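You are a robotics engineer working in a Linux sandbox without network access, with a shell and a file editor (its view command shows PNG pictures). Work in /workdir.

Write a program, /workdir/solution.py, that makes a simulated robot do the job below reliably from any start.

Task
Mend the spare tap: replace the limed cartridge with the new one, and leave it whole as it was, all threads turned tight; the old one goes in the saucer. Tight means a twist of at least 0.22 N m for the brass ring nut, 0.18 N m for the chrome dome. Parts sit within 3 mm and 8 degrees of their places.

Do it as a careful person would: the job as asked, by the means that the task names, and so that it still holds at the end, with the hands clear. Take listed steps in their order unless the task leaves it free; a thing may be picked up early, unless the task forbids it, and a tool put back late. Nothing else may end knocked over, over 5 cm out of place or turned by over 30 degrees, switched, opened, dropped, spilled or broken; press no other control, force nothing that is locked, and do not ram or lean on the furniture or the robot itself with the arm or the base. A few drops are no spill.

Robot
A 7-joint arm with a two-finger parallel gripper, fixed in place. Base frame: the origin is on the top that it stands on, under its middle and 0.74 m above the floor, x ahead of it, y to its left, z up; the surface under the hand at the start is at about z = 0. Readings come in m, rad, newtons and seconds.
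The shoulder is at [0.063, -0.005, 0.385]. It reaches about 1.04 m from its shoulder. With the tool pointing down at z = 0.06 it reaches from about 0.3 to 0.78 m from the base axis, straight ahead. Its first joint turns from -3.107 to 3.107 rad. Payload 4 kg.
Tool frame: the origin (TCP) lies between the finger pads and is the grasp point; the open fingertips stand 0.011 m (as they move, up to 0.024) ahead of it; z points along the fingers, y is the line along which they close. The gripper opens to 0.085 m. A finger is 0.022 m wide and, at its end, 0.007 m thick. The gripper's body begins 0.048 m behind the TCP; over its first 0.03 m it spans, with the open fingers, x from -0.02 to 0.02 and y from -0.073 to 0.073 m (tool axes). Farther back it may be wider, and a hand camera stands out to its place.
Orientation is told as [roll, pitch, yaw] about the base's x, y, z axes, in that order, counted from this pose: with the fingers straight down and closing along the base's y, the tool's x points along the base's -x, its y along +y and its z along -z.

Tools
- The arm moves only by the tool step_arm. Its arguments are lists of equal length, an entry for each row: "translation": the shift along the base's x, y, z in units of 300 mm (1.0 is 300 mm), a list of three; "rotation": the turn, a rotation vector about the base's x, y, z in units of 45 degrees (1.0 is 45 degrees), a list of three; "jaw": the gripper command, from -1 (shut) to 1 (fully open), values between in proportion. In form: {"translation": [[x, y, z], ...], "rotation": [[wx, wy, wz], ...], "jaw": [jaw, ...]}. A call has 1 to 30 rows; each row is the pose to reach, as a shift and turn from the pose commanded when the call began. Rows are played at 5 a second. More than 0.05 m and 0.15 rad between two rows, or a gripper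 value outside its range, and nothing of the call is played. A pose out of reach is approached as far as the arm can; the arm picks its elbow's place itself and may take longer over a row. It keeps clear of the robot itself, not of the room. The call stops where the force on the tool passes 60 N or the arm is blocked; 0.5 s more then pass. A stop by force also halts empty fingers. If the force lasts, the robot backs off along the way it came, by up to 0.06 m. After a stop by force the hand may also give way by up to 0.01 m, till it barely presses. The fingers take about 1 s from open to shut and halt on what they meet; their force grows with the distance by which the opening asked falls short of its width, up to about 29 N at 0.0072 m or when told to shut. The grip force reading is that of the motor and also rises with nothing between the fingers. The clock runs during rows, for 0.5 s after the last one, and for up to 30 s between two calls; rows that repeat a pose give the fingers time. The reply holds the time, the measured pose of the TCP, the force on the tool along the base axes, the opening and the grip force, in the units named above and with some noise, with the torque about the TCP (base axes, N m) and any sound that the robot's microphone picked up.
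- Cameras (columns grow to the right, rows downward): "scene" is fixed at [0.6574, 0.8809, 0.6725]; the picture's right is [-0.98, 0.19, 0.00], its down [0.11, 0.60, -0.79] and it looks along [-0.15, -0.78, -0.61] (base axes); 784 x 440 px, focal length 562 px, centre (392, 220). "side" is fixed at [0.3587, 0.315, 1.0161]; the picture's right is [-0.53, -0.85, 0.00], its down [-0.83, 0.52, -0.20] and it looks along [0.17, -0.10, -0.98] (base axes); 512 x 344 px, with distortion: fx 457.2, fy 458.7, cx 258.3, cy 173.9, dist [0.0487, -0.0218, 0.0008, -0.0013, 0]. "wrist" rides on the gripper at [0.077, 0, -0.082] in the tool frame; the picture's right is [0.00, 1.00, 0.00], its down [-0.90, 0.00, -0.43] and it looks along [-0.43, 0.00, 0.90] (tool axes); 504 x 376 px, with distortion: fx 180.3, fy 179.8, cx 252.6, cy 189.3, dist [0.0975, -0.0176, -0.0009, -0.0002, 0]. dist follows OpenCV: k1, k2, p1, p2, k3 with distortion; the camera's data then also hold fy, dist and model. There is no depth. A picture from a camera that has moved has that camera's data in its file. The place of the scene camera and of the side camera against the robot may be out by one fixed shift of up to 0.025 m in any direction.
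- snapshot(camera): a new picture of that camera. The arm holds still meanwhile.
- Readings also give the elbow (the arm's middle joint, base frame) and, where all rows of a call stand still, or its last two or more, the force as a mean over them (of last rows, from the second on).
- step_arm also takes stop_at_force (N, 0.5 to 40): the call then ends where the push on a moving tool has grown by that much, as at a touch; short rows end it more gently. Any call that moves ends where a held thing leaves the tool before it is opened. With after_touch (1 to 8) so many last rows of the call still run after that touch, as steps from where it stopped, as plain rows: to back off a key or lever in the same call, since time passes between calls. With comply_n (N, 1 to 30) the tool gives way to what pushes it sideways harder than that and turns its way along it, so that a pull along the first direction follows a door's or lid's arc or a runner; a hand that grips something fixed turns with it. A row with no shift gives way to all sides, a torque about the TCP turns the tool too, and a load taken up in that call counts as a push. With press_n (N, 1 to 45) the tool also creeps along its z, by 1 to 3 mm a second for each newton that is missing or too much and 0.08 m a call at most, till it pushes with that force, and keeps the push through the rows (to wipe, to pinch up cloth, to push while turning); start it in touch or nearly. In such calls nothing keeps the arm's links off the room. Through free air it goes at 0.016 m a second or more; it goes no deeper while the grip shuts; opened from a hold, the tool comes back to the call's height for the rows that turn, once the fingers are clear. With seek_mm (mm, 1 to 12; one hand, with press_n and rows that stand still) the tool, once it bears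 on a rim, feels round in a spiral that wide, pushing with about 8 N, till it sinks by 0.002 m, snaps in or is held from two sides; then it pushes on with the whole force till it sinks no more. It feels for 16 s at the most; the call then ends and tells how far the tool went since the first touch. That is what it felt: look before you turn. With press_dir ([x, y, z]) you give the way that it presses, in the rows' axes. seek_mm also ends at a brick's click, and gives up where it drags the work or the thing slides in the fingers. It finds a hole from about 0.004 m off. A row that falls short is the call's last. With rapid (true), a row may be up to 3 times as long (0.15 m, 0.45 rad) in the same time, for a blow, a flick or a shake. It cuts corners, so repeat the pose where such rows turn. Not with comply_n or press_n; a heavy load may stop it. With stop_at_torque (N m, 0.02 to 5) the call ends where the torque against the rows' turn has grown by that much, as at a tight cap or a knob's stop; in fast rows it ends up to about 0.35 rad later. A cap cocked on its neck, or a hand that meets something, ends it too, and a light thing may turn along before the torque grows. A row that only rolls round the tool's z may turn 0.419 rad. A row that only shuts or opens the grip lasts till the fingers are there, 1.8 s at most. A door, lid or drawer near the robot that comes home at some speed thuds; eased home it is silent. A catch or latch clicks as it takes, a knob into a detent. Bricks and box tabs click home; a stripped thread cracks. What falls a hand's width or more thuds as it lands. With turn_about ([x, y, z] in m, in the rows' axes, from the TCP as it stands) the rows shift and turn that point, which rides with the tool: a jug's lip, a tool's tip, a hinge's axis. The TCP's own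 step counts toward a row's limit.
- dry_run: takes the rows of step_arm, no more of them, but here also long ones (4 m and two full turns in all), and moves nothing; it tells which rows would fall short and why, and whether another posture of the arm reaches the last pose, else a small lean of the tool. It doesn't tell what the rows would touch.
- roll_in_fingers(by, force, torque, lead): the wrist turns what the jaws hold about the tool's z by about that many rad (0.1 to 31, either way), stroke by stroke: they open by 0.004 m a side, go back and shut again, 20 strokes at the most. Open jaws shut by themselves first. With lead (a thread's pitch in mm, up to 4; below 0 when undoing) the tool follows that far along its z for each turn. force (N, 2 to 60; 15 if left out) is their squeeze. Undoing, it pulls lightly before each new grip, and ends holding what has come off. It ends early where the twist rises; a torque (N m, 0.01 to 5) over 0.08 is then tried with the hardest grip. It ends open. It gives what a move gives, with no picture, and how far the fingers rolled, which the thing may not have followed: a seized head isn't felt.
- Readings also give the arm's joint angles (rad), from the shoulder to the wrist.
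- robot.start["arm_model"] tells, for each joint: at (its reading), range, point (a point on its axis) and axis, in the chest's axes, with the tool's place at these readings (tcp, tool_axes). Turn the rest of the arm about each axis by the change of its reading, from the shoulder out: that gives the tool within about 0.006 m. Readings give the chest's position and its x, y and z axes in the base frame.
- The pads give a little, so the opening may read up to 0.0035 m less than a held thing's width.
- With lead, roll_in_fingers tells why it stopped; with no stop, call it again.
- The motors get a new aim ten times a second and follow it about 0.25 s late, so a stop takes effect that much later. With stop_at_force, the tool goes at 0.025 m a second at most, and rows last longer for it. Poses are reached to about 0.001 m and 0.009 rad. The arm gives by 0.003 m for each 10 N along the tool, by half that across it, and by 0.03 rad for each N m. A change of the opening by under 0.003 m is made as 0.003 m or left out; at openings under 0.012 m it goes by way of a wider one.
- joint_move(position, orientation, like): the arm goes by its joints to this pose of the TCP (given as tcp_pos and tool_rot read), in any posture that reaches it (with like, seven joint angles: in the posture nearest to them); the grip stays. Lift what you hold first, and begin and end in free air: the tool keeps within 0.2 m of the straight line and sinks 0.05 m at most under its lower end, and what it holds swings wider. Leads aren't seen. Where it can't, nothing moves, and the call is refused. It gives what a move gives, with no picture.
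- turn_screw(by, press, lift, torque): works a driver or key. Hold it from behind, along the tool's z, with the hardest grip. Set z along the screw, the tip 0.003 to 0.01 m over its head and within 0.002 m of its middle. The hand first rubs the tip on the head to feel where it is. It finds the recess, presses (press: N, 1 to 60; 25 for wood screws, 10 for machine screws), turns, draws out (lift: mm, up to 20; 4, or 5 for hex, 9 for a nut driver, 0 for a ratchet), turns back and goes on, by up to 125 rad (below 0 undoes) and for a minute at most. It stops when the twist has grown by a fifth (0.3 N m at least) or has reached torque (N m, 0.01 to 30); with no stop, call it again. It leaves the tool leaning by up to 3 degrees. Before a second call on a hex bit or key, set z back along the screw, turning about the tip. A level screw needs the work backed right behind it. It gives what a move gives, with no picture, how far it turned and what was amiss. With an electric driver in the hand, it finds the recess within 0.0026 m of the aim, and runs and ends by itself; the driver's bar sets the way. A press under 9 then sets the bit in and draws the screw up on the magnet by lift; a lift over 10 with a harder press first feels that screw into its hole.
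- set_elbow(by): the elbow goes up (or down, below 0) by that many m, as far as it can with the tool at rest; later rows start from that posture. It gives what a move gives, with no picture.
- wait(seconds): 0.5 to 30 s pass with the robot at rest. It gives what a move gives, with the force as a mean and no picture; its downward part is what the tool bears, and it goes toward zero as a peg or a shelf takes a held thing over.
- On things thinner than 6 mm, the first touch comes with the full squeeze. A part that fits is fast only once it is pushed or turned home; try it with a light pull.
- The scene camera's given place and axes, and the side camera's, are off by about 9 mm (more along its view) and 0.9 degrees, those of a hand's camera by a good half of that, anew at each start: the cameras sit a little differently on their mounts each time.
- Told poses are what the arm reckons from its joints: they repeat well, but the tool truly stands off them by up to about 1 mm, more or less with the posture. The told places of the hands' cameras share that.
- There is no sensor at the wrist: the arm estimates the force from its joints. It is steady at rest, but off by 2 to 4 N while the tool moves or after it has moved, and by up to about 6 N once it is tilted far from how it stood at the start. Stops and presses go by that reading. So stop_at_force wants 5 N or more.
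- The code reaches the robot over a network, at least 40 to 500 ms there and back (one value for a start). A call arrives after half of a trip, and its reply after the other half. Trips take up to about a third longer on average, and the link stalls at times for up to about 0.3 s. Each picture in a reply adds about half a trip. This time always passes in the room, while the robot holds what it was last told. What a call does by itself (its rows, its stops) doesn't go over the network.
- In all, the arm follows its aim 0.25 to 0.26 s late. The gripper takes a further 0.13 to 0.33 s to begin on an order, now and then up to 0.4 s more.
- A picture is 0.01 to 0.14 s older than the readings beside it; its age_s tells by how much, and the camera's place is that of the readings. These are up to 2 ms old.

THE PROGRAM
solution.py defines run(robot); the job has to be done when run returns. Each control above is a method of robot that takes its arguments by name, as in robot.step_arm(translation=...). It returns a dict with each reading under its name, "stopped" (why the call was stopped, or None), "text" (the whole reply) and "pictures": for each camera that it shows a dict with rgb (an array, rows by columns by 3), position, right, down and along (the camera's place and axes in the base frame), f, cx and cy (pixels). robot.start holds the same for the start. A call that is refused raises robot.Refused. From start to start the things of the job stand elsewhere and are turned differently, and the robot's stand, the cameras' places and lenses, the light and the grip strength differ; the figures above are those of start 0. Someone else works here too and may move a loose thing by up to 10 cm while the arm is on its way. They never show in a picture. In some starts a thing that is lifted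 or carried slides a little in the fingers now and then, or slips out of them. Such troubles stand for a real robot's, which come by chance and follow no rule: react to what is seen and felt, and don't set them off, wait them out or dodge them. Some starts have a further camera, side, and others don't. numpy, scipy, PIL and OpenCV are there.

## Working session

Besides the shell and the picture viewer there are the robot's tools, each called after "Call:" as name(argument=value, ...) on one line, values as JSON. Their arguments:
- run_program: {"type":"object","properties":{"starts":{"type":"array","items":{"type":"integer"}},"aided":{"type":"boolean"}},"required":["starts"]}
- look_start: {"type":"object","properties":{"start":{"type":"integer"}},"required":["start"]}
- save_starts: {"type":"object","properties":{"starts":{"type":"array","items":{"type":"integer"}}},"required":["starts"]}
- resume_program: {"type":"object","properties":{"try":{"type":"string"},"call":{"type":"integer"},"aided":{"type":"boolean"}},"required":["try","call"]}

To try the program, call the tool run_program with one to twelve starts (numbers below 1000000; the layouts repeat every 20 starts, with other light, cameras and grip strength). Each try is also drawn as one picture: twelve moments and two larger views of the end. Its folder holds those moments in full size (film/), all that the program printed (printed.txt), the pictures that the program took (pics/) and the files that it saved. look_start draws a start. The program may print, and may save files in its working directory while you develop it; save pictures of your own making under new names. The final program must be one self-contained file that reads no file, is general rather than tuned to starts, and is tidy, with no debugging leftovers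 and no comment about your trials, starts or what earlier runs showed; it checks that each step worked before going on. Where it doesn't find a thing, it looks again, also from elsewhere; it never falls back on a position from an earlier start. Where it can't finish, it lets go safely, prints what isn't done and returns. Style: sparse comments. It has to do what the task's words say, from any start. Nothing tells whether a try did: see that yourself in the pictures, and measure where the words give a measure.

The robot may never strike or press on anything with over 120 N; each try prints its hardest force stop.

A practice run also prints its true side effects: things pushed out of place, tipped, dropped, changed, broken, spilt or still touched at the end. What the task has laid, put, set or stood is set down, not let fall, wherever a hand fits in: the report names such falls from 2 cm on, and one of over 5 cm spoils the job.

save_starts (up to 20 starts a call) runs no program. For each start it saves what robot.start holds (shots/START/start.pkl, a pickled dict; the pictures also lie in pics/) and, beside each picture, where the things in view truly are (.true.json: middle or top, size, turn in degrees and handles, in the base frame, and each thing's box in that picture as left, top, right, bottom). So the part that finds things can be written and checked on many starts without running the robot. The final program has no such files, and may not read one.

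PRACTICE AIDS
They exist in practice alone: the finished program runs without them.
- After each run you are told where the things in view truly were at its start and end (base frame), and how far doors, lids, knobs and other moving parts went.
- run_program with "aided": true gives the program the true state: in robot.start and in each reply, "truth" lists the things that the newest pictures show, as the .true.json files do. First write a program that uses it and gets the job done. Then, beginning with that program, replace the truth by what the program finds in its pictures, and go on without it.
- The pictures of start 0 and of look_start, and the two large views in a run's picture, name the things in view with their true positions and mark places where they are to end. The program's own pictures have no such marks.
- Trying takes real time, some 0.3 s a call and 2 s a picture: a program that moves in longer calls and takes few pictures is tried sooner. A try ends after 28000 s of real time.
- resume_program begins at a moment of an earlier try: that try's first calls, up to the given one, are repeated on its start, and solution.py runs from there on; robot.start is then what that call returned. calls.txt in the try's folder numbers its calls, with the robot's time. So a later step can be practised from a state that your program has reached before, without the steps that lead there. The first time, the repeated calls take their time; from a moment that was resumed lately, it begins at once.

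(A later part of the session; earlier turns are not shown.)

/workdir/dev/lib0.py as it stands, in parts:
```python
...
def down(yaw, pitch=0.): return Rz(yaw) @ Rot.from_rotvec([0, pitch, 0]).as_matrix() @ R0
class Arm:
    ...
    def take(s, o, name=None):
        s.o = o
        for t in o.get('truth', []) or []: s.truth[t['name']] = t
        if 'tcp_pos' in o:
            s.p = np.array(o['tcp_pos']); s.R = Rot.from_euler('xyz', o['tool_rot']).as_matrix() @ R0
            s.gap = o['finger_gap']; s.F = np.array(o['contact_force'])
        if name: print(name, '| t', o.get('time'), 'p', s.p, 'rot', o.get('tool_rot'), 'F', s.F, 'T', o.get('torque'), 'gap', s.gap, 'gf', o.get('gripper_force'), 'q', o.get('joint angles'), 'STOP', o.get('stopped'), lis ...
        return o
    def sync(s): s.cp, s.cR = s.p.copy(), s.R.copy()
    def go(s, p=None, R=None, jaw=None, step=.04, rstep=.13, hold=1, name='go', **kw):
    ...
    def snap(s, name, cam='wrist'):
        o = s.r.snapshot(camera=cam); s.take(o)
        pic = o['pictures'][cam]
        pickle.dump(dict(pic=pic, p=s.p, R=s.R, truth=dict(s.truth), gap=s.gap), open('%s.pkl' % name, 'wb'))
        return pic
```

```bash
cd /workdir; ls runs/002_start0 runs/002_start0/*/; head -c 5000 runs/002_start0/printed.txt; cat runs/002_start0/calls.txt | head -8
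cat > dev/mont.py <<'EOF'
import sys, pickle, cv2, numpy as np
def load(f):
    if f.endswith('.pkl'): return pickle.load(open(f,'rb'))['pic']['rgb'][:,:,::-1].copy()
    return cv2.imread(f)
# usage: mont.py out cols scale crop(x0,y0,x1,y1 or -) files
out,cols,sc,crop=sys.argv[1],int(sys.argv[2]),float(sys.argv[3]),sys.argv[4]
ims=[]
for f in sys.argv[5:]:
    im=load(f)
    if crop!='-':
        x0,y0,x1,y1=map(int,crop.split(',')); im=im[y0:y1,x0:x1]
    im=cv2.resize(im,None,fx=sc,fy=sc,interpolation=cv2.INTER_CUBIC if sc>=1 else cv2.INTER_AREA)
    p=f.split('/'); cv2.putText(im,(p[-2][-8:]+'/' if len(p)>1 else '')+p[-1][:-4],(3,12),0,.4,(0,255,255),1); ims.append(im)
h=max(i.shape[0] for i in ims); w=max(i.shape[1] for i in ims)
M=np.zeros((h*((len(ims)+cols-1)//cols),w*cols,3),np.uint8)
for k,i in enumerate(ims): M[k//cols*h:k//cols*h+i.shape[0],k%cols*w:k%cols*w+i.shape[1]]=i
cv2.imwrite(out,M)
EOF
cd runs/002_start0; python3 ../../dev/mont.py /tmp/a.png 3 2 120,60,390,330 a0.pkl a1.pkl a2.pkl a4.pkl b0.pkl b1.pkl b2.pkl b3.pkl b4.pkl
```

```text
runs/002_start0:
a0.pkl
a1.pkl
a2.pkl
a3.pkl
a4.pkl
b0.pkl
b1.pkl
b2.pkl
b3.pkl
b4.pkl
b5.pkl
b6.pkl
calls.txt
film
film.png
pics
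printed.txt
solution.py

runs/002_start0/film/:
00_0s.png
01_6s.png
02_11s.png
03_17s.png
04_24s.png
05_30s.png
06_30s.png
07_30s.png
08_33s.png
09_40s.png
10_46s.png
11_46s.png

runs/002_start0/pics/:
000_scene.json
000_scene.png
000_side.json
000_side.png
000_wrist.json
000_wrist.png
002_wrist.json
002_wrist.png
004_wrist.json
004_wrist.png
007_wrist.json
007_wrist.png
009_wrist.json
009_wrist.png
012_wrist.json
012_wrist.png
017_wrist.json
017_wrist.png
019_wrist.json
019_wrist.png
021_wrist.json
021_wrist.png
024_wrist.json
024_wrist.png
026_wrist.json
026_wrist.png
029_scene.json
029_scene.png
031_scene.json
031_scene.png
[{'name': 'spare tap body', 'centre': [0.511, 0.238, 0.067], 'size': [0.244, 0.13, 0.134], 'yaw': -106.0, 'tilt': 0, 'foot_top_z': [0.0, 0.134]}, {'name': 'new cartridge', 'centre': [0.401, 0.024, 0.033], 'size': [0.038, 0.035, 0.066], 'yaw': -150.0, 'tilt': 0, 'foot_top_z': [0.0, 0.066]}, {'name': 'chrome dome', 'centre': [0.498, 0.193, 0.137], 'size': [0.053, 0.053, 0.038], 'yaw': -106.0, 'tilt': 0, 'foot_top_z': [0.118, 0.156]}, {'name': 'chrome lever', 'centre': [0.508, 0.228, 0.173], 'size': [0.115, 0.042, 0.032], 'yaw': -106.0, 'tilt': 0, 'foot_top_z': [0.157, 0.189]}, {'name': 'scrap', 'top': [0.772, 0.331, 0.005], 'size': [0.073, 0.073], 'yaw': -108.0}, {'name': 'spare tap leaflet', 'centre': [0.585, -0.141, 0.133], 'size': [0.42, 0.193, 0.265], 'yaw': -146.0, 'tilt': 0, 'foot_top_z': [0.0, 0.265]}]
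go | t 2.8 p [0.4979 0.1939 0.3199] rot [0.003, 0.004, 1.29] F [-0.7 -1.2 -0.7] T [0.13, -0.12, 0.04] gap 0.0853 gf 0.1 q [0.686, 0.494, 0.419, 1.527, -0.209, 1.171, -2.079] STOP None []
time: 2.8
tcp_pos: [0.4979, 0.1939, 0.3199]
tool_rot: [0.003, 0.004, 1.29]
contact_force: [-0.7, -1.2, -0.7]
torque: [0.13, -0.12, 0.04]
finger_gap: 0.0853
gripper_force: 0.1
joint angles: [0.686, 0.494, 0.419, 1.527, -0.209, 1.171, -2.079]
elbow: [0.22, 0.1232, 0.7541]
joints allow a turn about the tool's z of: [1.745, -6.283]
chest position: [-0.0002, 0.0, 0.3847]
chest axes: [[1.0, 0.0, 0.0], [0.0, 1.0, 0.0], [0.0, 0.0, 1.0]]
taken
dict_keys(['stopped', 'text', 'taken', 'truth', 'pictures'])
go | t 4.6 p [0.4979 0.193  0.2402] rot [0.003, 0.003, 1.288] F [-1.6 -0.7 -1.1] T [0.19, -0.11, 0.09] gap 0.0853 gf 0.1 q [0.665, 0.59, 0.391, 1.651, -0.262, 0.958, -2.035] STOP None []
go | t 6.1 p [0.4984 0.1927 0.2097] rot [0.003, 0.003, 1.288] F [ 0.5 -0.2 -1.8] T [-0.11, 0.21, 0.0] gap 0.0853 gf 0.0 q [0.654, 0.637, 0.375, 1.684, -0.286, 0.88, -2.016] STOP None []
go | t 9.9 p [0.4978 0.1934 0.2405] rot [0.0, 0.0, -0.283] F [-0.6  0.5 -2.3] T [-0.2, 0.16, -0.18] gap 0.0853 gf 0.0 q [1.117, 0.901, 1.293, 1.672, -0.902, 1.292, -3.063] STOP None []
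go | t 11.3 p [0.4981 0.1926 0.2098] rot [0.0, 0.002, -0.281] F [-0.6  1.7 -0.2] T [-0.38, 0.09, 0.02] gap 0.0853 gf 0.1 q [1.098, 0.939, 1.251, 1.705, -0.948, 1.236, -3.032] STOP None []
go | t 13.2 p [0.4983 0.1932 0.3006] rot [0.002, 0.0, -0.281] F [ 0.  -0.6 -2.5] T [-0.1, 0.01, -0.06] gap 0.0853 gf 0.1 q [1.154, 0.894, 1.464, 1.585, -0.894, 1.48, -3.061] STOP None []
go | t 15.5 p [0.4004 0.0244 0.2997] rot [0.002, -0.001, 0.524] F [-0.8 -1.  -1.5] T [-0.02, -0.02, 0.15] gap 0.0853 gf 0.2 q [1.089, 0.511, 1.454, 2.025, -0.572, 1.122, -2.0] STOP None []
go | t 17.4 p [0.4007 0.0238 0.0998] rot [0.0, 0.002, 0.522] F [-0.4  0.  -1.4] T [-0.05, -0.09, 0.12] gap 0.0853 gf 0.0 q [0.693, 0.862, 0.909, 2.236, -1.21, 0.693, -1.501] STOP None []
go | t 19.0 p [0.4007 0.0236 0.0495] rot [0.0, 0.002, 0.522] F [-1.2  0.5 -1.6] T [-0.27, -0.13, 0.03] gap 0.0853 gf 0.0 q [0.614, 0.974, 0.778, 2.234, -1.431, 0.625, -1.328] STOP None []
go | t 20.4 p [0.4005 0.0243 0.0344] rot [0.0, 0.002, 0.522] F [-0.7  0.4  0.6] T [-0.24, 0.08, 0.09] gap 0.0853 gf 0.1 q [0.599, 1.012, 0.747, 2.229, -1.499, 0.614, -1.278] STOP None []
go | t 23.6 p [0.4007 0.0243 0.0348] rot [-0.002, 0.0, 0.522] F [-0.7  0.1  0.7] T [-0.2, 0.06, 0.09] gap 0.0349 gf 28.7 q [0.599, 1.011, 0.747, 2.229, -1.499, 0.614, -1.278] STOP None []
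time: 23.6
tcp_pos: [0.4007, 0.0243, 0.0348]
tool_rot: [-0.002, 0.0, 0.522]
contact_force: [-0.7, 0.1, 0.7]
mean force: [-0.64, 0.3, 0.55]
torque: [-0.2, 0.06, 0.09]
finger_gap: 0.0349
gripper_force: 28.7
joint angles: [0.599, 1.011, 0.747, 2.229, -1.499, 0.614, -1.278]
elbow: [0.3601, 0.196, 0.6048]
joints allow a turn about the tool's z of: [1.745, -6.283]
chest position: [-0.0002, 0.0, 0.3847]
chest axes: [[1.0, 0.0, 0.0], [0.0, 1.0, 0.0], [0.0, 0.0, 1.0]]
go | t 26.3 p [0.4009 0.0246 0.3001] rot [0.002, 0.0, 0.522] F [-0.8  0.7 -1.7] T [-0.28, 0.0, -0.19] gap 0.0349 gf 28.7 q [1.086, 0.499, 1.436, 2.023, -0.557, 1.115, -2.019] STOP None []
go | t 29.9 p [0.4013 0.0242 0.3   ] rot [0.009, -1.203, 1.555] F [-1.3 -0.3 -1. ] T [-0.25, -0.06, -0.37] gap 0.0349 gf 28.5 q [-0.33, 0.798, 0.496, 1.932, -0.956, 1.759, -0.171] STOP None []
go | t 32.5 p [0.4015 0.0239 0.2998] rot [-3.135, -1.145, -1.576] F [-0.3  1.1 -1.7] T [-0.21, -0.13, -0.21] gap 0.0349 gf 29.1 q [-0.796, 1.351, -0.206, 1.744, -0.878, 1.881, -0.182] STOP None []
go | t 37.4 p [0.4015 0.0245 0.3   ] rot [0.002, -0.004, 0.522] F [ 0.4  0.  -2. ] T [0.07, 0.22, 0.02] gap 0.0349 gf 28.9 q [0.536, 0.227, 0.567, 2.009, -0.154, 0.944, -2.51] STOP None []
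go | t 39.7 p [0.3999 0.0247 0.05  ] rot [0.002, -0.002, 0.522] F [-1.3  0.1 -1.6] T [-0.29, 0.02, -0.13] gap 0.0349 gf 28.7 q [0.145, 0.819, 0.105, 2.22, -0.639, 0.131, -2.058] STOP None []
go | t 41.4 p [0.4016 0.0243 0.0348] rot [0.0, -0.002, 0.522] F [ 0.1  0.1 -0.7] T [-0.2, 0.03, -0.04] gap 0.0349 gf 28.6 q [0.117, 0.864, 0.068, 2.21, -0.651, 0.086, -2.044] STOP stopped in row 1: th1 2.8 s step_arm
2 3.0 s snapshot
3 4.6 s step_arm
4 4.8 s snapshot
5 6.1 s step_arm
6 6.3 s snapshot
7 9.9 s step_arm
8 10.1 s snapshot
```

View /tmp/a.png

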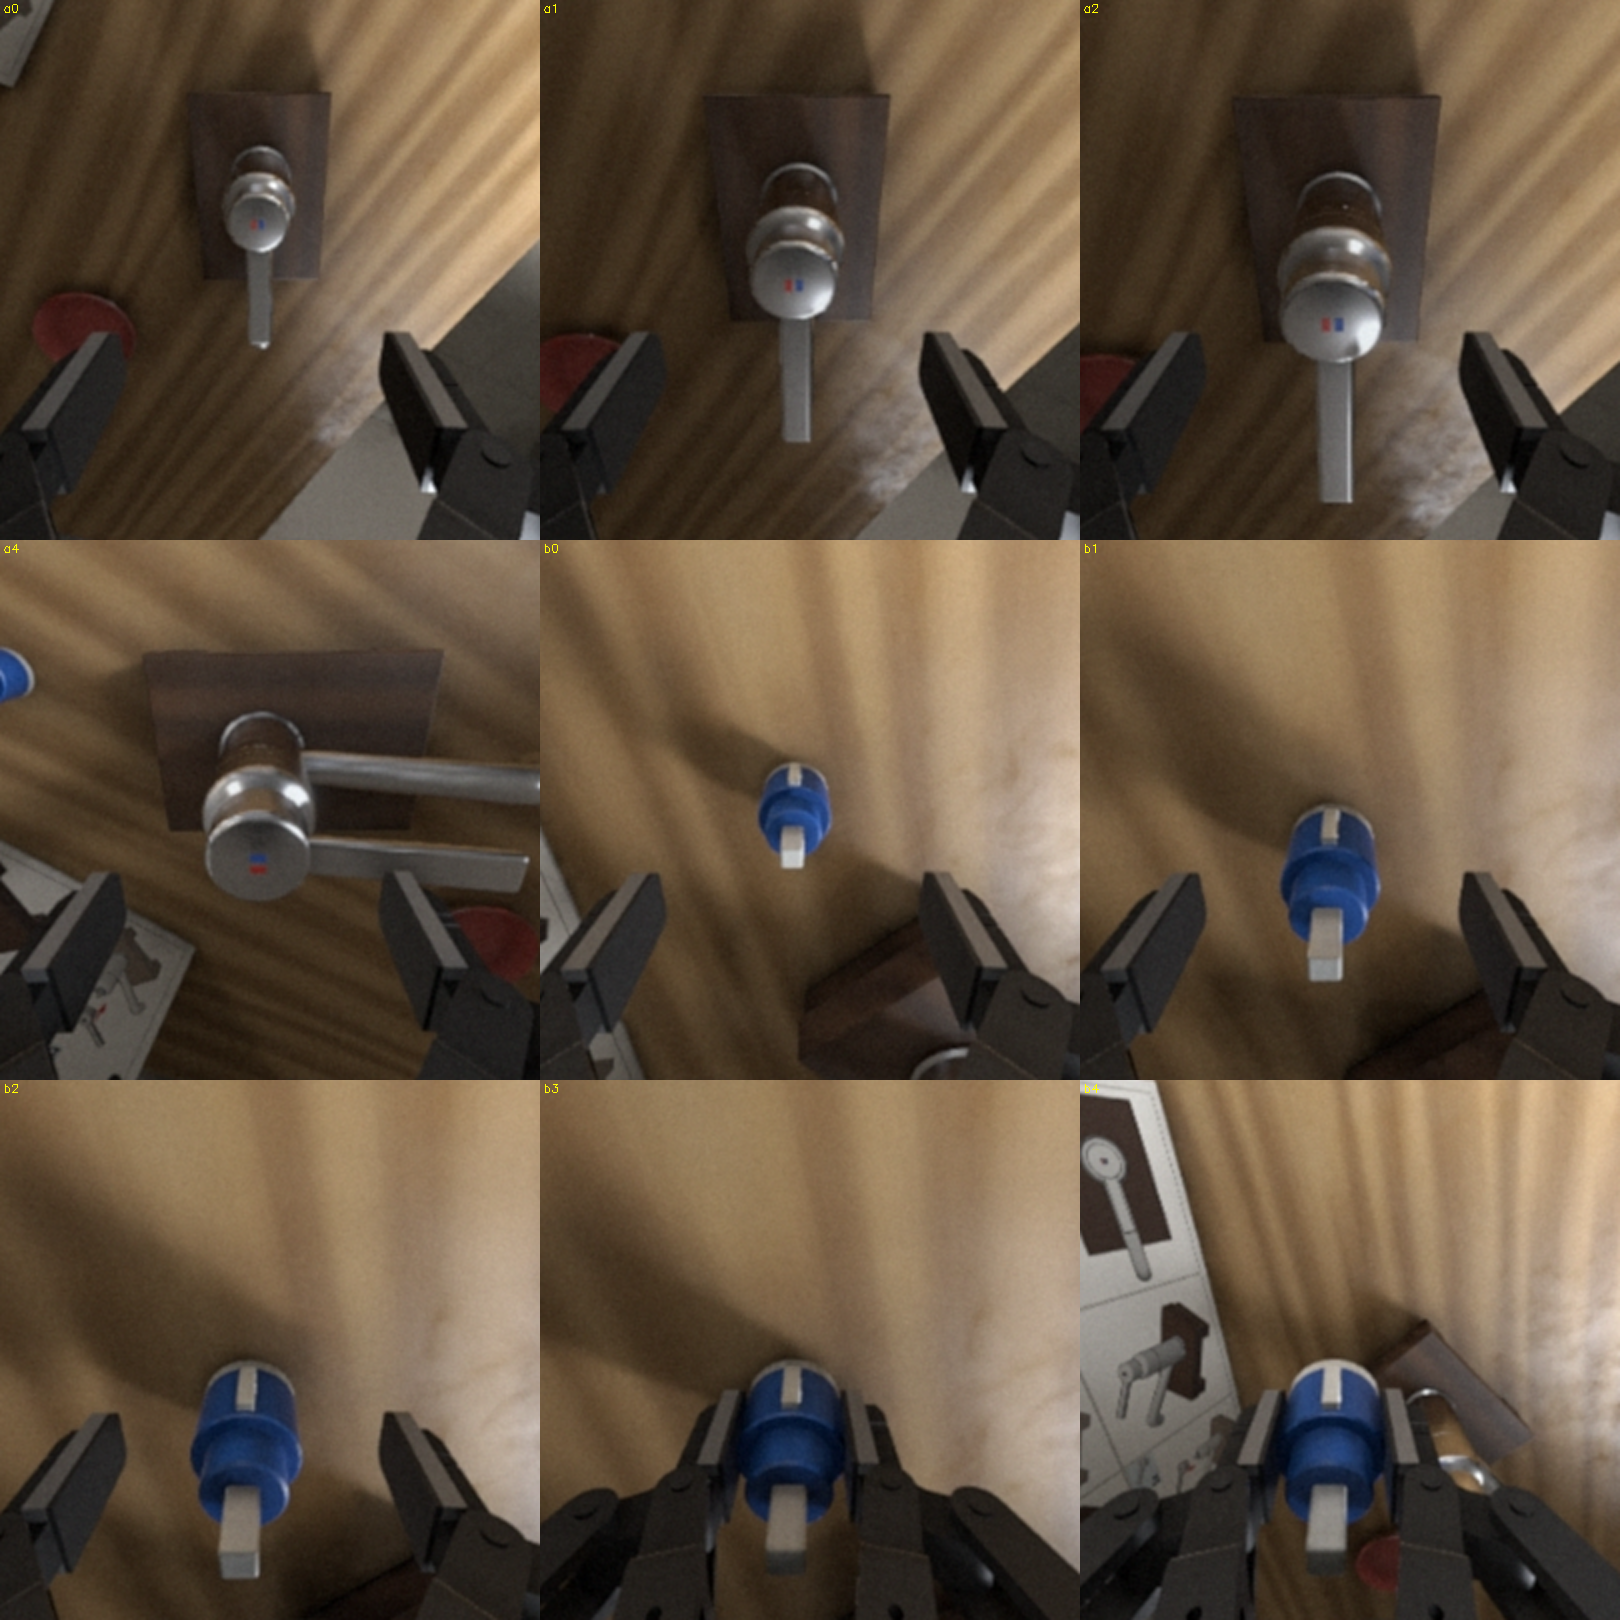

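```bash
cd /workdir; sed -i "s/if name: print(name, .*/if name: print(name, '| t', o.get('time'), 'p', s.p, 'yaw %.3f' % o['tool_rot'][2], 'F', s.F, 'T', o.get('torque'), 'gap', s.gap, 'gf', o.get('gripper_force'), 'q7', o.get('joint angles')[6], (o.get('stopped') or '')[:300], extra(o))/" dev/lib0.py
cat >> dev/lib0.py <<'EOF'
def extra(o):
    skip = ('time', 'tcp_pos', 'tool_rot', 'contact_force', 'torque:', 'finger_gap', 'gripper_force', 'joint', 'elbow', 'chest', 'stopped in', 'mean force')
    return ' // '.join(l for l in o['text'].split('\n') if not l.startswith(skip) and l != o.get('stopped'))
def tr(a, *names):
    for k, t in a.truth.items():
        if any(n in k for n in names): print('    T', k, t.get('centre'), t['size'], t['yaw'], t.get('tilt'), t.get('foot_top_z'))
def roll(a, **kw):
    o = a.r.roll_in_fingers(**kw); a.take(o, 'roll'); a.sync(); return o
EOF
cat dev/lib0.py > solution.py; cat >> solution.py <<'EOF'
def run(robot):
    a = Arm(robot)
    T = a.truth
    c = np.array(T['chrome dome']['centre']); c[2] = 0
    yaw = np.radians(T['spare tap body']['yaw'] + 180)
    Z = lambda z: np.array([0, 0, z])
    a.go(c + Z(.32), down(yaw))
    a.go(c + Z(.2)); a.go(c + Z(.181))
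    a.go(jaw=-1, hold=6); a.snap('a0')
    for i in range(8):
        a.go(a.cp + Z(.002), hold=2)
    a.go(c + Z(.26)); a.snap('a1'); tr(a, 'lever', 'body')
    P = np.array([.37, .36, 0])
    a.go(P + Z(.26)); a.go(P + Z(.05))
    a.go(P + Z(.0), stop_at_force=5); a.snap('a2');  tr(a, 'lever')
    a.go(jaw=1, hold=4); a.snap('a3'); tr(a, 'lever')
    a.go(P + Z(.26))
    a.go(c + Z(.26)); a.go(c + Z(.2)); a.snap('b0'); 
    a.go(c + Z(.17)); a.snap('b1'); tr(a, '')
    a.go(c + Z(.145)); a.snap('b2')
    a.go(jaw=-1, hold=6); a.snap('b3')
    o = roll(a, by=-3, force=30, lead=-1.5); print(o['text']); print(o.keys()); a.snap('b4'); tr(a, 'dome', 'body')
    o = roll(a, by=-20, force=30, lead=-1.5); a.snap('b5'); tr(a, 'dome', 'body')
EOF
```

```text
(no output)
```

Call:
run_program(starts=[0], aided=true)

```text
start 0: the program ran to its end; ended at 122 s after 35 calls; force stops 0; side effects: tp dome is still touched; picture: runs/003_start0/film.png
truly, at the start (base frame, m): spare tap body middle [0.511, 0.238, 0.067], turned -106.0 degrees; new cartridge middle [0.401, 0.024, 0.033], turned -150.0 degrees; chrome dome middle [0.498, 0.193, 0.137], turned -106.0 degrees; chrome lever middle [0.508, 0.228, 0.173], turned -106.0 degrees; scrap top [0.772, 0.331, 0.005], turned -108.0 degrees; spare tap leaflet middle [0.585, -0.141, 0.133], turned -146.0 degrees
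truly, at the end (base frame, m): spare tap body middle [0.511, 0.238, 0.067], turned -106.0 degrees; new cartridge middle [0.401, 0.024, 0.033], turned -150.0 degrees; brass ring nut middle [0.498, 0.193, 0.134], turned -106.0 degrees; chrome dome middle [0.498, 0.193, 0.146], turned 55.0 degrees; chrome lever middle [0.38, 0.396, 0.016], turned -106.0 degrees; limed cartridge middle [0.498, 0.192, 0.139], turned -106.0 degrees; scrap top [0.772, 0.331, 0.005], turned -108.0 degrees; saucer middle [0.772, 0.331, 0.011], turned -108.0 degrees; spare tap leaflet middle [0.585, -0.141, 0.133], turned -146.0 degrees
0.1936 0.1701] yaw 1.288 F [-0.3 -0.5 -1.6] T [0.2, 0.21, 0.01] gap 0.0853 gf 0.0 q7 -1.951  
    T spare tap body [0.511, 0.238, 0.067] [0.244, 0.13, 0.134] -106.0 0 [0.0, 0.134]
    T new cartridge [0.401, 0.024, 0.033] [0.038, 0.035, 0.066] -150.0 0 [0.0, 0.066]
    T chrome dome [0.498, 0.193, 0.137] [0.053, 0.053, 0.038] -106.0 0 [0.118, 0.156]
    T chrome lever [0.38, 0.396, 0.016] [0.115, 0.042, 0.032] -106.0 0 [0.0, 0.032]
    T scrap None [0.073, 0.073] -108.0 None None
    T spare tap leaflet [0.585, -0.141, 0.133] [0.42, 0.193, 0.265] -146.0 0 [0.0, 0.265]
    T saucer [0.772, 0.331, 0.011] [0.124, 0.121, 0.022] -108.0 0 [0.0, 0.022]
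    T brass ring nut [0.498, 0.193, 0.134] [0.047, 0.047, 0.02] -106.0 0 [0.124, 0.143]
    T limed cartridge [0.498, 0.192, 0.139] [0.038, 0.035, 0.066] -106.0 0 [0.106, 0.172]
go | t 39.0 p [0.4984 0.1935 0.1453] yaw 1.288 F [-0.3 -0.2 -0.7] T [-0.05, 0.0, 0.1] gap 0.0853 gf 0.1 q7 -1.932  
go | t 42.2 p [0.4988 0.1938 0.1454] yaw 1.288 F [ 2.8 -0.1 -0.5] T [-0.13, 0.13, 0.06] gap 0.0529 gf 27.9 q7 -1.932  
roll | t 61.8 p [0.4983 0.1929 0.146 ] yaw -2.007 F [-0.3  0.  -1.2] T [-0.26, 0.02, 0.03] gap 0.0662 gf 0.0 q7 0.358  fingers rolled: -3.002 // strokes: 3
time: 61.8
tcp_pos: [0.4983, 0.1929, 0.146]
tool_rot: [0.0, 0.0, -2.007]
contact_force: [-0.3, 0.0, -1.2]
mean force: [-0.55, 0.09, -0.96]
torque: [-0.26, 0.02, 0.03]
finger_gap: 0.0662
gripper_force: 0.0
joint angles: [0.155, 0.777, -0.407, 1.717, 0.426, 0.737, 0.358]
elbow: [0.351, 0.039, 0.6871]
chest position: [-0.0002, 0.0, 0.3847]
chest axes: [[1.0, 0.0, 0.0], [0.0, 1.0, 0.0], [0.0, 0.0, 1.0]]
fingers rolled: -3.002
strokes: 3
dict_keys(['stopped', 'text', 'time', 'tcp_pos', 'tool_rot', 'contact_force', 'mean force', 'torque', 'finger_gap', 'gripper_force', 'joint angles', 'elbow', 'chest position', 'chest axes', 'fingers rolled', 'strokes', 'truth', 'pictures'])
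    T spare tap body [0.511, 0.238, 0.067] [0.244, 0.13, 0.134] -106.0 0 [0.0, 0.134]
    T chrome dome [0.498, 0.193, 0.138] [0.053, 0.053, 0.038] 66.0 0 [0.119, 0.157]
roll | t 121.7 p [0.4976 0.1928 0.1532] yaw 0.953 F [-0.6  0.4 -3.2] T [-0.17, 0.05, -0.33] gap 0.0529 gf 28.8 q7 2.89 it has come off its thread and is still held fingers rolled: -12.392 // strokes: 5 // stopped: it has come off its thread and is still held
    T spare tap body [0.511, 0.238, 0.067] [0.244, 0.13, 0.134] -106.0 0 [0.0, 0.134]
    T chrome dome [0.498, 0.193, 0.146] [0.053, 0.053, 0.038] 55.0 0 [0.127, 0.165]
```

```bash
cd /workdir/runs/003_start0; head -26 printed.txt | cut -c1-170;  python3 ../../dev/mont.py /tmp/a.png 3 2 140,100,370,320 a0.pkl a1.pkl a3.pkl b0.pkl b1.pkl b5.pkl
```

```text
go | t 2.8 p [0.4977 0.1941 0.3199] yaw 1.292 F [-1.  -1.4 -1.2] T [0.12, -0.18, 0.02] gap 0.0853 gf 0.1 q7 -2.075  
go | t 4.3 p [0.4979 0.1929 0.2002] yaw 1.290 F [-0.3 -1.  -1.9] T [0.02, -0.05, -0.01] gap 0.0853 gf 0.0 q7 -2.005  
go | t 5.5 p [0.4982 0.1935 0.1812] yaw 1.290 F [-0.6 -0.5 -1.4] T [-0.06, -0.01, 0.07] gap 0.0853 gf 0.0 q7 -1.993  
go | t 8.6 p [0.4987 0.1934 0.1814] yaw 1.290 F [ 1.6 -0.2 -1.5] T [-0.19, -0.01, 0.13] gap 0.0421 gf 28.9 q7 -1.993  
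go | t 10.2 p [0.4986 0.1934 0.1814] yaw 1.290 F [ 3.   0.4 -5.8] T [-0.17, -0.02, 0.13] gap 0.0421 gf 28.4 q7 -1.993  
go | t 11.5 p [0.4986 0.1934 0.1814] yaw 1.290 F [ 4.1  0.9 -9.3] T [-0.15, -0.06, 0.12] gap 0.0421 gf 28.0 q7 -1.993  
go | t 12.8 p [0.4982 0.1932 0.1871] yaw 1.290 F [-0.1 -0.8 -2.8] T [-0.18, 0.0, 0.07] gap 0.0421 gf 28.1 q7 -1.997  heard: pop
go | t 14.1 p [0.4979 0.193  0.189 ] yaw 1.290 F [ 1.  -0.3 -3.4] T [-0.16, 0.22, 0.03] gap 0.0421 gf 28.3 q7 -1.997  
go | t 15.4 p [0.4977 0.1929 0.1907] yaw 1.290 F [ 0.6  0.8 -3.3] T [-0.35, 0.18, 0.01] gap 0.0421 gf 28.3 q7 -1.998  
go | t 16.7 p [0.4978 0.1928 0.1934] yaw 1.290 F [-0.3 -0.2 -3.2] T [-0.22, 0.06, -0.06] gap 0.0421 gf 28.8 q7 -2.0  
go | t 18.1 p [0.498  0.1928 0.1949] yaw 1.290 F [-0.7 -0.4 -3.7] T [-0.18, -0.04, -0.1] gap 0.0421 gf 28.6 q7 -2.0  
go | t 19.4 p [0.4978 0.1937 0.197 ] yaw 1.290 F [-1.6 -0.1 -3.7] T [-0.21, -0.16, -0.05] gap 0.0421 gf 28.2 q7 -2.004  
go | t 20.7 p [0.4976 0.1933 0.2599] yaw 1.290 F [ 0.   0.3 -3.4] T [-0.09, 0.03, -0.05] gap 0.0421 gf 28.5 q7 -2.042  
    T spare tap body [0.511, 0.238, 0.067] [0.244, 0.13, 0.134] -106.0 0 [0.0, 0.134]
    T chrome lever [0.507, 0.228, 0.252] [0.115, 0.042, 0.032] -106.0 0 [0.236, 0.268]
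go | t 23.2 p [0.3697 0.3604 0.2601] yaw 1.290 F [ 0.4 -0.2 -1.6] T [0.03, 0.21, 0.07] gap 0.0421 gf 27.8 q7 -2.496  
go | t 25.4 p [0.3698 0.3603 0.0501] yaw 1.290 F [ 0.  -0.4 -3.4] T [-0.09, 0.06, 0.05] gap 0.0421 gf 28.3 q7 -2.349  
go | t 27.5 p [0.3697 0.3594 0.0242] yaw 1.288 F [-0.8 -1.6 -0.6] T [0.06, 0.15, 0.03] gap 0.0421 gf 28.2 q7 -2.33 stopped in row 2: the force on the tool changed by as m
    T chrome lever [0.379, 0.395, 0.016] [0.115, 0.042, 0.032] -106.0 0 [0.0, 0.032]
go | t 30.3 p [0.3701 0.3604 0.0241] yaw 1.288 F [-0.1 -0.9 -0.8] T [0.05, 0.16, 0.04] gap 0.0853 gf 0.2 q7 -2.332  
    T chrome lever [0.38, 0.396, 0.016] [0.115, 0.042, 0.032] -106.0 0 [0.0, 0.032]
go | t 32.7 p [0.37   0.3611 0.2602] yaw 1.290 F [-0.8  0.9 -1.5] T [-0.46, 0.03, -0.01] gap 0.0853 gf 0.0 q7 -2.47  
go | t 34.8 p [0.4983 0.1937 0.2597] yaw 1.288 F [-0.3  0.5 -1.6] T [-0.2, 0.08, -0.01] gap 0.0853 gf 0.1 q7 -2.016  
go | t 36.1 p [0.4984 0.1939 0.2   ] yaw 1.288 F [-0.7 -0.5 -2.4] T [-0.03, 0.07, -0.04] gap 0.0853 gf 0.0 q7 -1.974  
go | t 37.5 p [0.4984 0.1936 0.1701] yaw 1.288 F [-0.3 -0.5 -1.6] T [0.2, 0.21, 0.01] gap 0.0853 gf 0.0 q7 -1.951  
    T spare tap body [0.511, 0.238, 0.067] [0.244, 0.13, 0.134] -106.0 0 [0.0, 0.134]
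```

View /tmp/a.png

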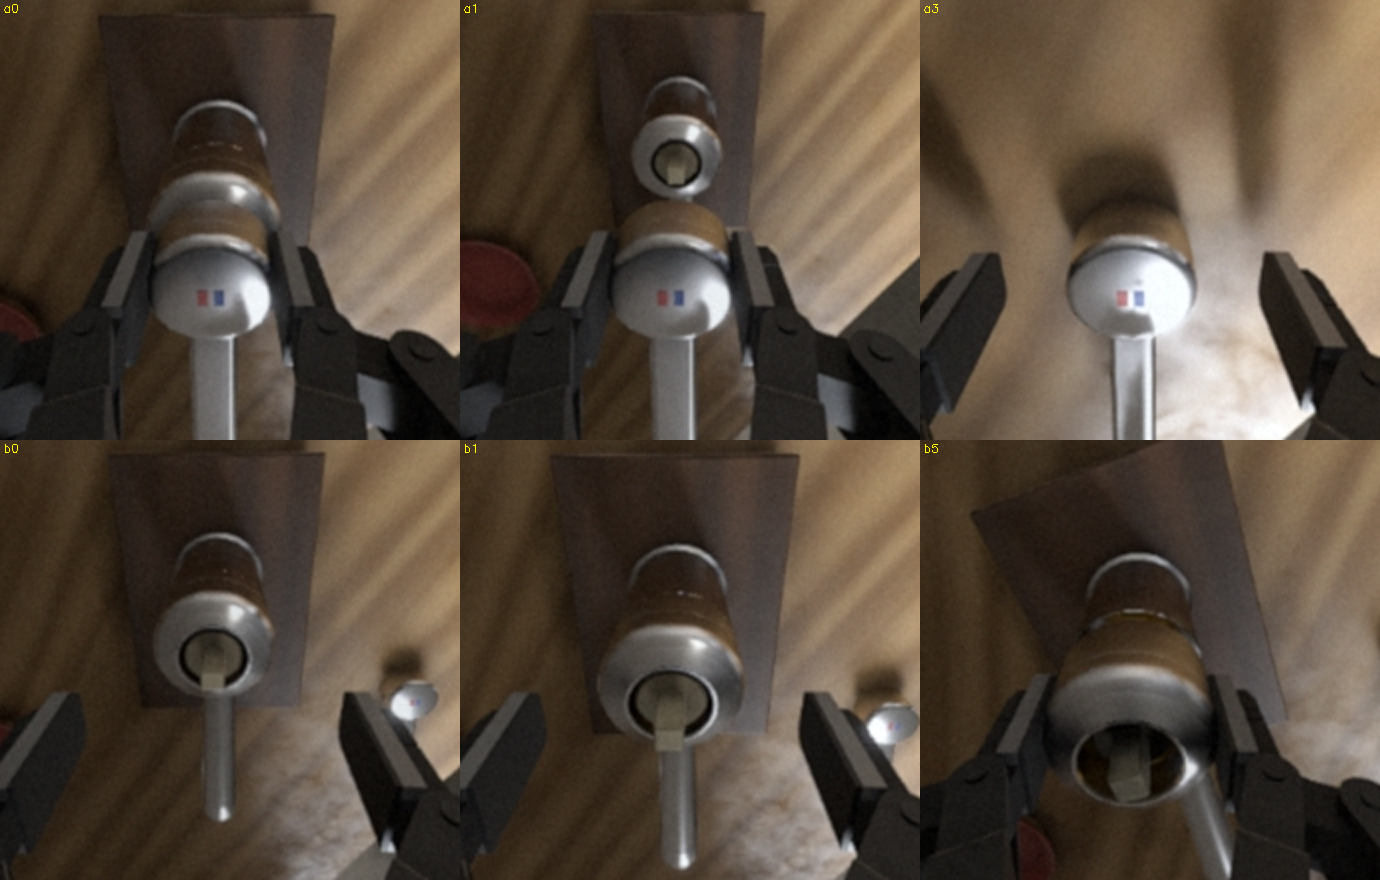

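```bash
cd /workdir; tail -3 runs/003_start0/calls.txt; cat dev/lib0.py > solution.py; cat >> solution.py <<'EOF'
def run(robot):
    a = Arm(robot)
    c = np.array([.498, .193, 0])
    yaw = np.radians(74)
    Z = lambda z: np.array([0, 0, z])
    def put(P):
        a.go(c + Z(.26)); a.go(P + Z(.26), down(yaw)); a.go(P + Z(.05))
        a.go(P + Z(.0), stop_at_force=5)
        a.go(jaw=1, hold=4); a.go(P + Z(.06)); a.snap('put%d' % a.n); a.n += 1
        a.go(P + Z(.26))
    put(np.array([.33, .27, 0]))
    a.go(c + Z(.26)); a.go(c + Z(.2)); a.snap('b0'); 
    a.go(c + Z(.16)); a.snap('b1'); tr(a, 'dome')
    a.go(c + Z(.144)); 
    a.go(jaw=-1, hold=6); a.snap('b3')
    o = roll(a, by=-25, force=30, lead=-2); a.snap('b5'); tr(a, 'nut', 'body')
    put(np.array([.31, .17, 0])); tr(a, 'nut')
    a.go(c + Z(.26)); a.go(c + Z(.2)); a.snap('c0'); 
    a.go(c + Z(.16)); a.snap('c1')
    a.go(c + Z(.152)); a.go(jaw=-1, hold=6); a.snap('c2')
    for i in range(4):
        a.go(a.cp + Z(.002), hold=2)
    a.go(c + Z(.2)); a.snap('c3')
    put(np.array([.55, .40, 0])); tr(a, 'limed')
    a.go(c + Z(.26)); a.go(c + Z(.2)); a.snap('d0'); 
    a.go(c + Z(.155)); a.snap('d1')
    a.go(c + Z(.155) + .07 * np.array([np.cos(yaw), np.sin(yaw), 0])); a.snap('d2')
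    a.go(c + Z(.155))
    a.go(c + Z(.155), down(yaw + np.pi / 2)); a.snap('d3')
    a.go(c + Z(.155), down(yaw + np.pi * .99)); a.snap('d4')
    a.go(c + Z(.155), down(yaw))
    a.go(c + Z(.26))
EOF
```

```text
33 62.0 s snapshot
34 121.7 s roll_in_fingers
35 121.9 s snapshot
```

Call:
resume_program(try="003_start0", call=34, aided=true)

```text
start 0: the program ran to its end; ended at 280 s after 62 calls; force stops 1, the hardest at 67 N; side effects: none; picture: runs/004_start0/film.png
truly, at the start (base frame, m): spare tap body middle [0.511, 0.238, 0.067], turned -106.0 degrees; new cartridge middle [0.401, 0.024, 0.033], turned -150.0 degrees; chrome dome middle [0.498, 0.193, 0.137], turned -106.0 degrees; chrome lever middle [0.508, 0.228, 0.173], turned -106.0 degrees; scrap top [0.772, 0.331, 0.005], turned -108.0 degrees; spare tap leaflet middle [0.585, -0.141, 0.133], turned -146.0 degrees
truly, at the end (base frame, m): spare tap body middle [0.5, 0.198, 0.067], turned -107.0 degrees; new cartridge middle [0.401, 0.024, 0.033], turned -150.0 degrees; brass ring nut middle [0.486, 0.154, 0.136], turned -126.0 degrees; chrome dome middle [0.33, 0.271, 0.019], turned 74.0 degrees; chrome lever middle [0.38, 0.396, 0.016], turned -106.0 degrees; limed cartridge middle [0.485, 0.153, 0.139], turned -108.0 degrees; scrap top [0.772, 0.331, 0.005], turned -108.0 degrees; spare tap leaflet middle [0.585, -0.141, 0.133], turned -146.0 degrees; saucer middle [0.772, 0.331, 0.011], turned -108.0 degrees
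the tool got 
go | t 258.5 p [0.5335 0.3304 0.0489] yaw 1.278 F [ 0.  -0.8 -1.9] T [-0.03, 0.17, 0.03] gap 0.0853 gf 0.2 q7 3.03  
go | t 259.7 p [0.5422 0.3681 0.056 ] yaw 1.277 F [-0.6  0.4 -1.7] T [-0.18, -0.03, 0.05] gap 0.0853 gf 0.0 q7 3.065  out of reach, approached as far as the arm can: row 2 (row 2: joint 7 at its end (1 is at the shoulder); short by 0.031 m and 0.0 rad)
go | t 261.4 p [0.5428 0.3666 0.1456] yaw 1.269 F [-1.6  0.5 -2.4] T [-0.28, -0.16, -0.01] gap 0.0853 gf 0.0 q7 3.058  out of reach, approached as far as the arm can: row 3 (row 3: joint 7 at its end (1 is at the shoulder); short by 0.03 m and 0.0 rad)
    T limed cartridge [0.486, 0.152, 0.139] [0.038, 0.035, 0.066] -109.0 0 [0.106, 0.172]
go | t 263.6 p [0.4903 0.1594 0.1455] yaw 1.269 F [-1.1  0.3 -1.7] T [-0.18, 0.0, -0.07] gap 0.0853 gf 0.0 q7 2.965  
go | t 265.0 p [0.4934 0.1612 0.1233] yaw 1.272 F [-1.7  0.   4.4] T [0.1, 0.04, 0.07] gap 0.0853 gf 0.0 q7 2.951 stopped in row 3: the force on the tool passed its limit at 67 N (the readings are from after the stop); the commanded pose is now the measured one stops so far: 1, the hardest at 67 N
go | t 266.7 p [0.4975 0.193  0.1552] yaw 1.271 F [-0.9  0.1 -2.6] T [-0.04, -0.24, 0.0] gap 0.0853 gf 0.2 q7 2.936  stops so far: 1, the hardest at 67 N
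go | t 268.4 p [0.5169 0.2602 0.1547] yaw 1.273 F [-1.2 -1.5 -1.5] T [0.18, -0.12, 0.11] gap 0.0853 gf 0.0 q7 2.953  stops so far: 1, the hardest at 67 N
go | t 270.0 p [0.4979 0.1921 0.155 ] yaw 1.271 F [-0.8  0.1 -2.3] T [-0.22, 0.05, -0.12] gap 0.0853 gf 0.1 q7 2.936  stops so far: 1, the hardest at 67 N
go | t 271.1 p [0.4973 0.1929 0.1544] yaw 1.400 F [-0.9 -0.2 -1.9] T [0.06, 0.14, -0.11] gap 0.0853 gf 0.0 q7 3.06  out of reach, approached as far as the arm can: row 2 (row 2: joint 7 at its end (1 is at the shoulder); short by 0.0 m and 0.122 rad) // stops so far: 1, the hardest at 67 N
go | t 272.4 p [0.4976 0.1924 0.1549] yaw 1.400 F [-0.5  0.4 -2. ] T [-0.05, 0.17, -0.13] gap 0.0853 gf 0.0 q7 3.06  out of reach, approached as far as the arm can: row 1 (row 1: joint 7 at its end (1 is at the shoulder); short by 0.0 m and 0.122 rad) // stops so far: 1, the hardest at 67 N
go | t 278.4 p [0.4976 0.1924 0.1549] yaw -1.712 F [-0.1 -1.2 -0.9] T [0.23, 0.15, -0.08] gap 0.0853 gf 0.0 q7 0.003  stops so far: 1, the hardest at 67 N
go | t 279.9 p [0.4975 0.1925 0.2604] yaw -1.711 F [ 0.4  0.  -3. ] T [-0.03, 0.17, 0.08] gap 0.0853 gf 0.1 q7 0.056  stops so far: 1, the hardest at 67 N
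```

```bash
cd /workdir/runs/004_start0; head -24 printed.txt | cut -c1-260;  python3 ../../dev/mont.py /tmp/a.png 3 2 140,100,370,320 b0.pkl b1.pkl b5.pkl
```

```text
go | t 123.2 p [0.4975 0.1929 0.2601] yaw 0.953 F [-0.2  0.1 -2.1] T [-0.17, 0.1, 0.0] gap 0.0529 gf 28.4 q7 3.011  
go | t 125.1 p [0.3299 0.2701 0.2603] yaw 1.295 F [ 0.2  0.  -1.9] T [-0.08, 0.17, 0.05] gap 0.0529 gf 28.7 q7 2.82  
go | t 127.2 p [0.3296 0.2697 0.0498] yaw 1.293 F [ 0.5 -0.1 -1.2] T [-0.16, 0.2, 0.08] gap 0.0529 gf 28.6 q7 2.419  
go | t 129.3 p [0.3299 0.2705 0.0262] yaw 1.293 F [-1.1  0.2 -1.1] T [-0.21, 0.04, 0.02] gap 0.0529 gf 28.3 q7 2.372 stopped in row 2: the force on the tool changed by as much as was asked; the commanded pose now lies on the row's line, as far along as the too
go | t 131.6 p [0.33   0.2705 0.0262] yaw 1.291 F [-0.9  0.3 -1.6] T [-0.23, 0.02, 0.03] gap 0.0853 gf 0.0 q7 2.372  
go | t 132.7 p [0.33   0.2694 0.0606] yaw 1.291 F [-0.3  0.2 -1.5] T [-0.27, 0.09, 0.03] gap 0.0853 gf 0.1 q7 2.445  
go | t 134.9 p [0.3302 0.2689 0.2602] yaw 1.293 F [-1.2  1.1 -2.2] T [-0.34, -0.07, -0.09] gap 0.0853 gf 0.1 q7 2.831  
go | t 136.9 p [0.4988 0.1915 0.2602] yaw 1.294 F [-0.8 -1.8 -2.1] T [0.21, 0.0, 0.0] gap 0.0853 gf 0.0 q7 3.065  
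go | t 138.2 p [0.4976 0.1919 0.1998] yaw 1.295 F [-0.5 -0.3 -1. ] T [0.1, 0.12, 0.07] gap 0.0853 gf 0.0 q7 3.025  
go | t 139.9 p [0.4983 0.1921 0.1598] yaw 1.295 F [-0.9  0.4 -0.1] T [-0.05, 0.05, -0.02] gap 0.0853 gf 0.1 q7 3.011  
    T chrome dome [0.33, 0.271, 0.019] [0.053, 0.053, 0.038] 74.0 0 [0.0, 0.038]
go | t 141.3 p [0.4982 0.1917 0.1437] yaw 1.295 F [-0.2 -0.1 -1.3] T [-0.03, 0.28, 0.16] gap 0.0853 gf 0.0 q7 3.0  
go | t 144.4 p [0.4972 0.1922 0.144 ] yaw 1.297 F [-2.7  0.5  0.3] T [-0.07, 0.68, 0.14] gap 0.0475 gf 28.3 q7 3.002  
roll | t 217.9 p [0.4981 0.1937 0.1471] yaw 0.951 F [ 0.5 -0.7 -2. ] T [-0.14, 0.41, -0.08] gap 0.0709 gf 0.1 q7 2.824  fingers rolled: -12.217 // strokes: 5
    T spare tap body [0.511, 0.238, 0.067] [0.244, 0.13, 0.134] -106.0 0 [0.0, 0.134]
    T brass ring nut [0.498, 0.193, 0.136] [0.047, 0.047, 0.02] -126.0 0 [0.127, 0.146]
go | t 219.8 p [0.4984 0.1935 0.2603] yaw 0.953 F [-0.5  0.1 -2.8] T [-0.14, 0.07, -0.14] gap 0.0 gf 22.7 q7 2.948  
go | t 221.7 p [0.3102 0.1698 0.2602] yaw 1.288 F [ 0.3 -0.2 -1.8] T [0.03, 0.19, -0.03] gap 0.0 gf 22.3 q7 2.813  
go | t 223.8 p [0.3094 0.17   0.0502] yaw 1.288 F [-0.6  0.  -0.4] T [-0.21, 0.07, 0.02] gap 0.0 gf 22.5 q7 2.283  
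go | t 226.0 p [0.31   0.1704 0.0236] yaw 1.288 F [0.4 0.6 0.4] T [-0.19, 0.1, -0.09] gap 0.0 gf 22.5 q7 2.225 stopped in row 2: the force on the tool changed by as much as was asked; the commanded pose now lies on the row's line, as far along as the tool got 
go | t 228.9 p [0.3102 0.17   0.0239] yaw 1.288 F [-0.1  0.4 -0.4] T [-0.19, 0.12, -0.1] gap 0.0853 gf 0.0 q7 2.227  
go | t 230.0 p [0.3098 0.1699 0.06  ] yaw 1.288 F [-0.5 -0.1 -1.5] T [-0.11, 0.2, -0.11] gap 0.0853 gf 0.0 q7 2.306  
go | t 232.2 p [0.3099 0.1702 0.2597] yaw 1.288 F [-1.2 -0.2 -1.1] T [-0.01, 0.05, -0.13] gap 0.0853 gf 0.0 q7 2.847  
    T brass ring nut [0.498, 0.193, 0.136] [0.047, 0.047, 0.02] -126.0 0 [0.127, 0.146]
```

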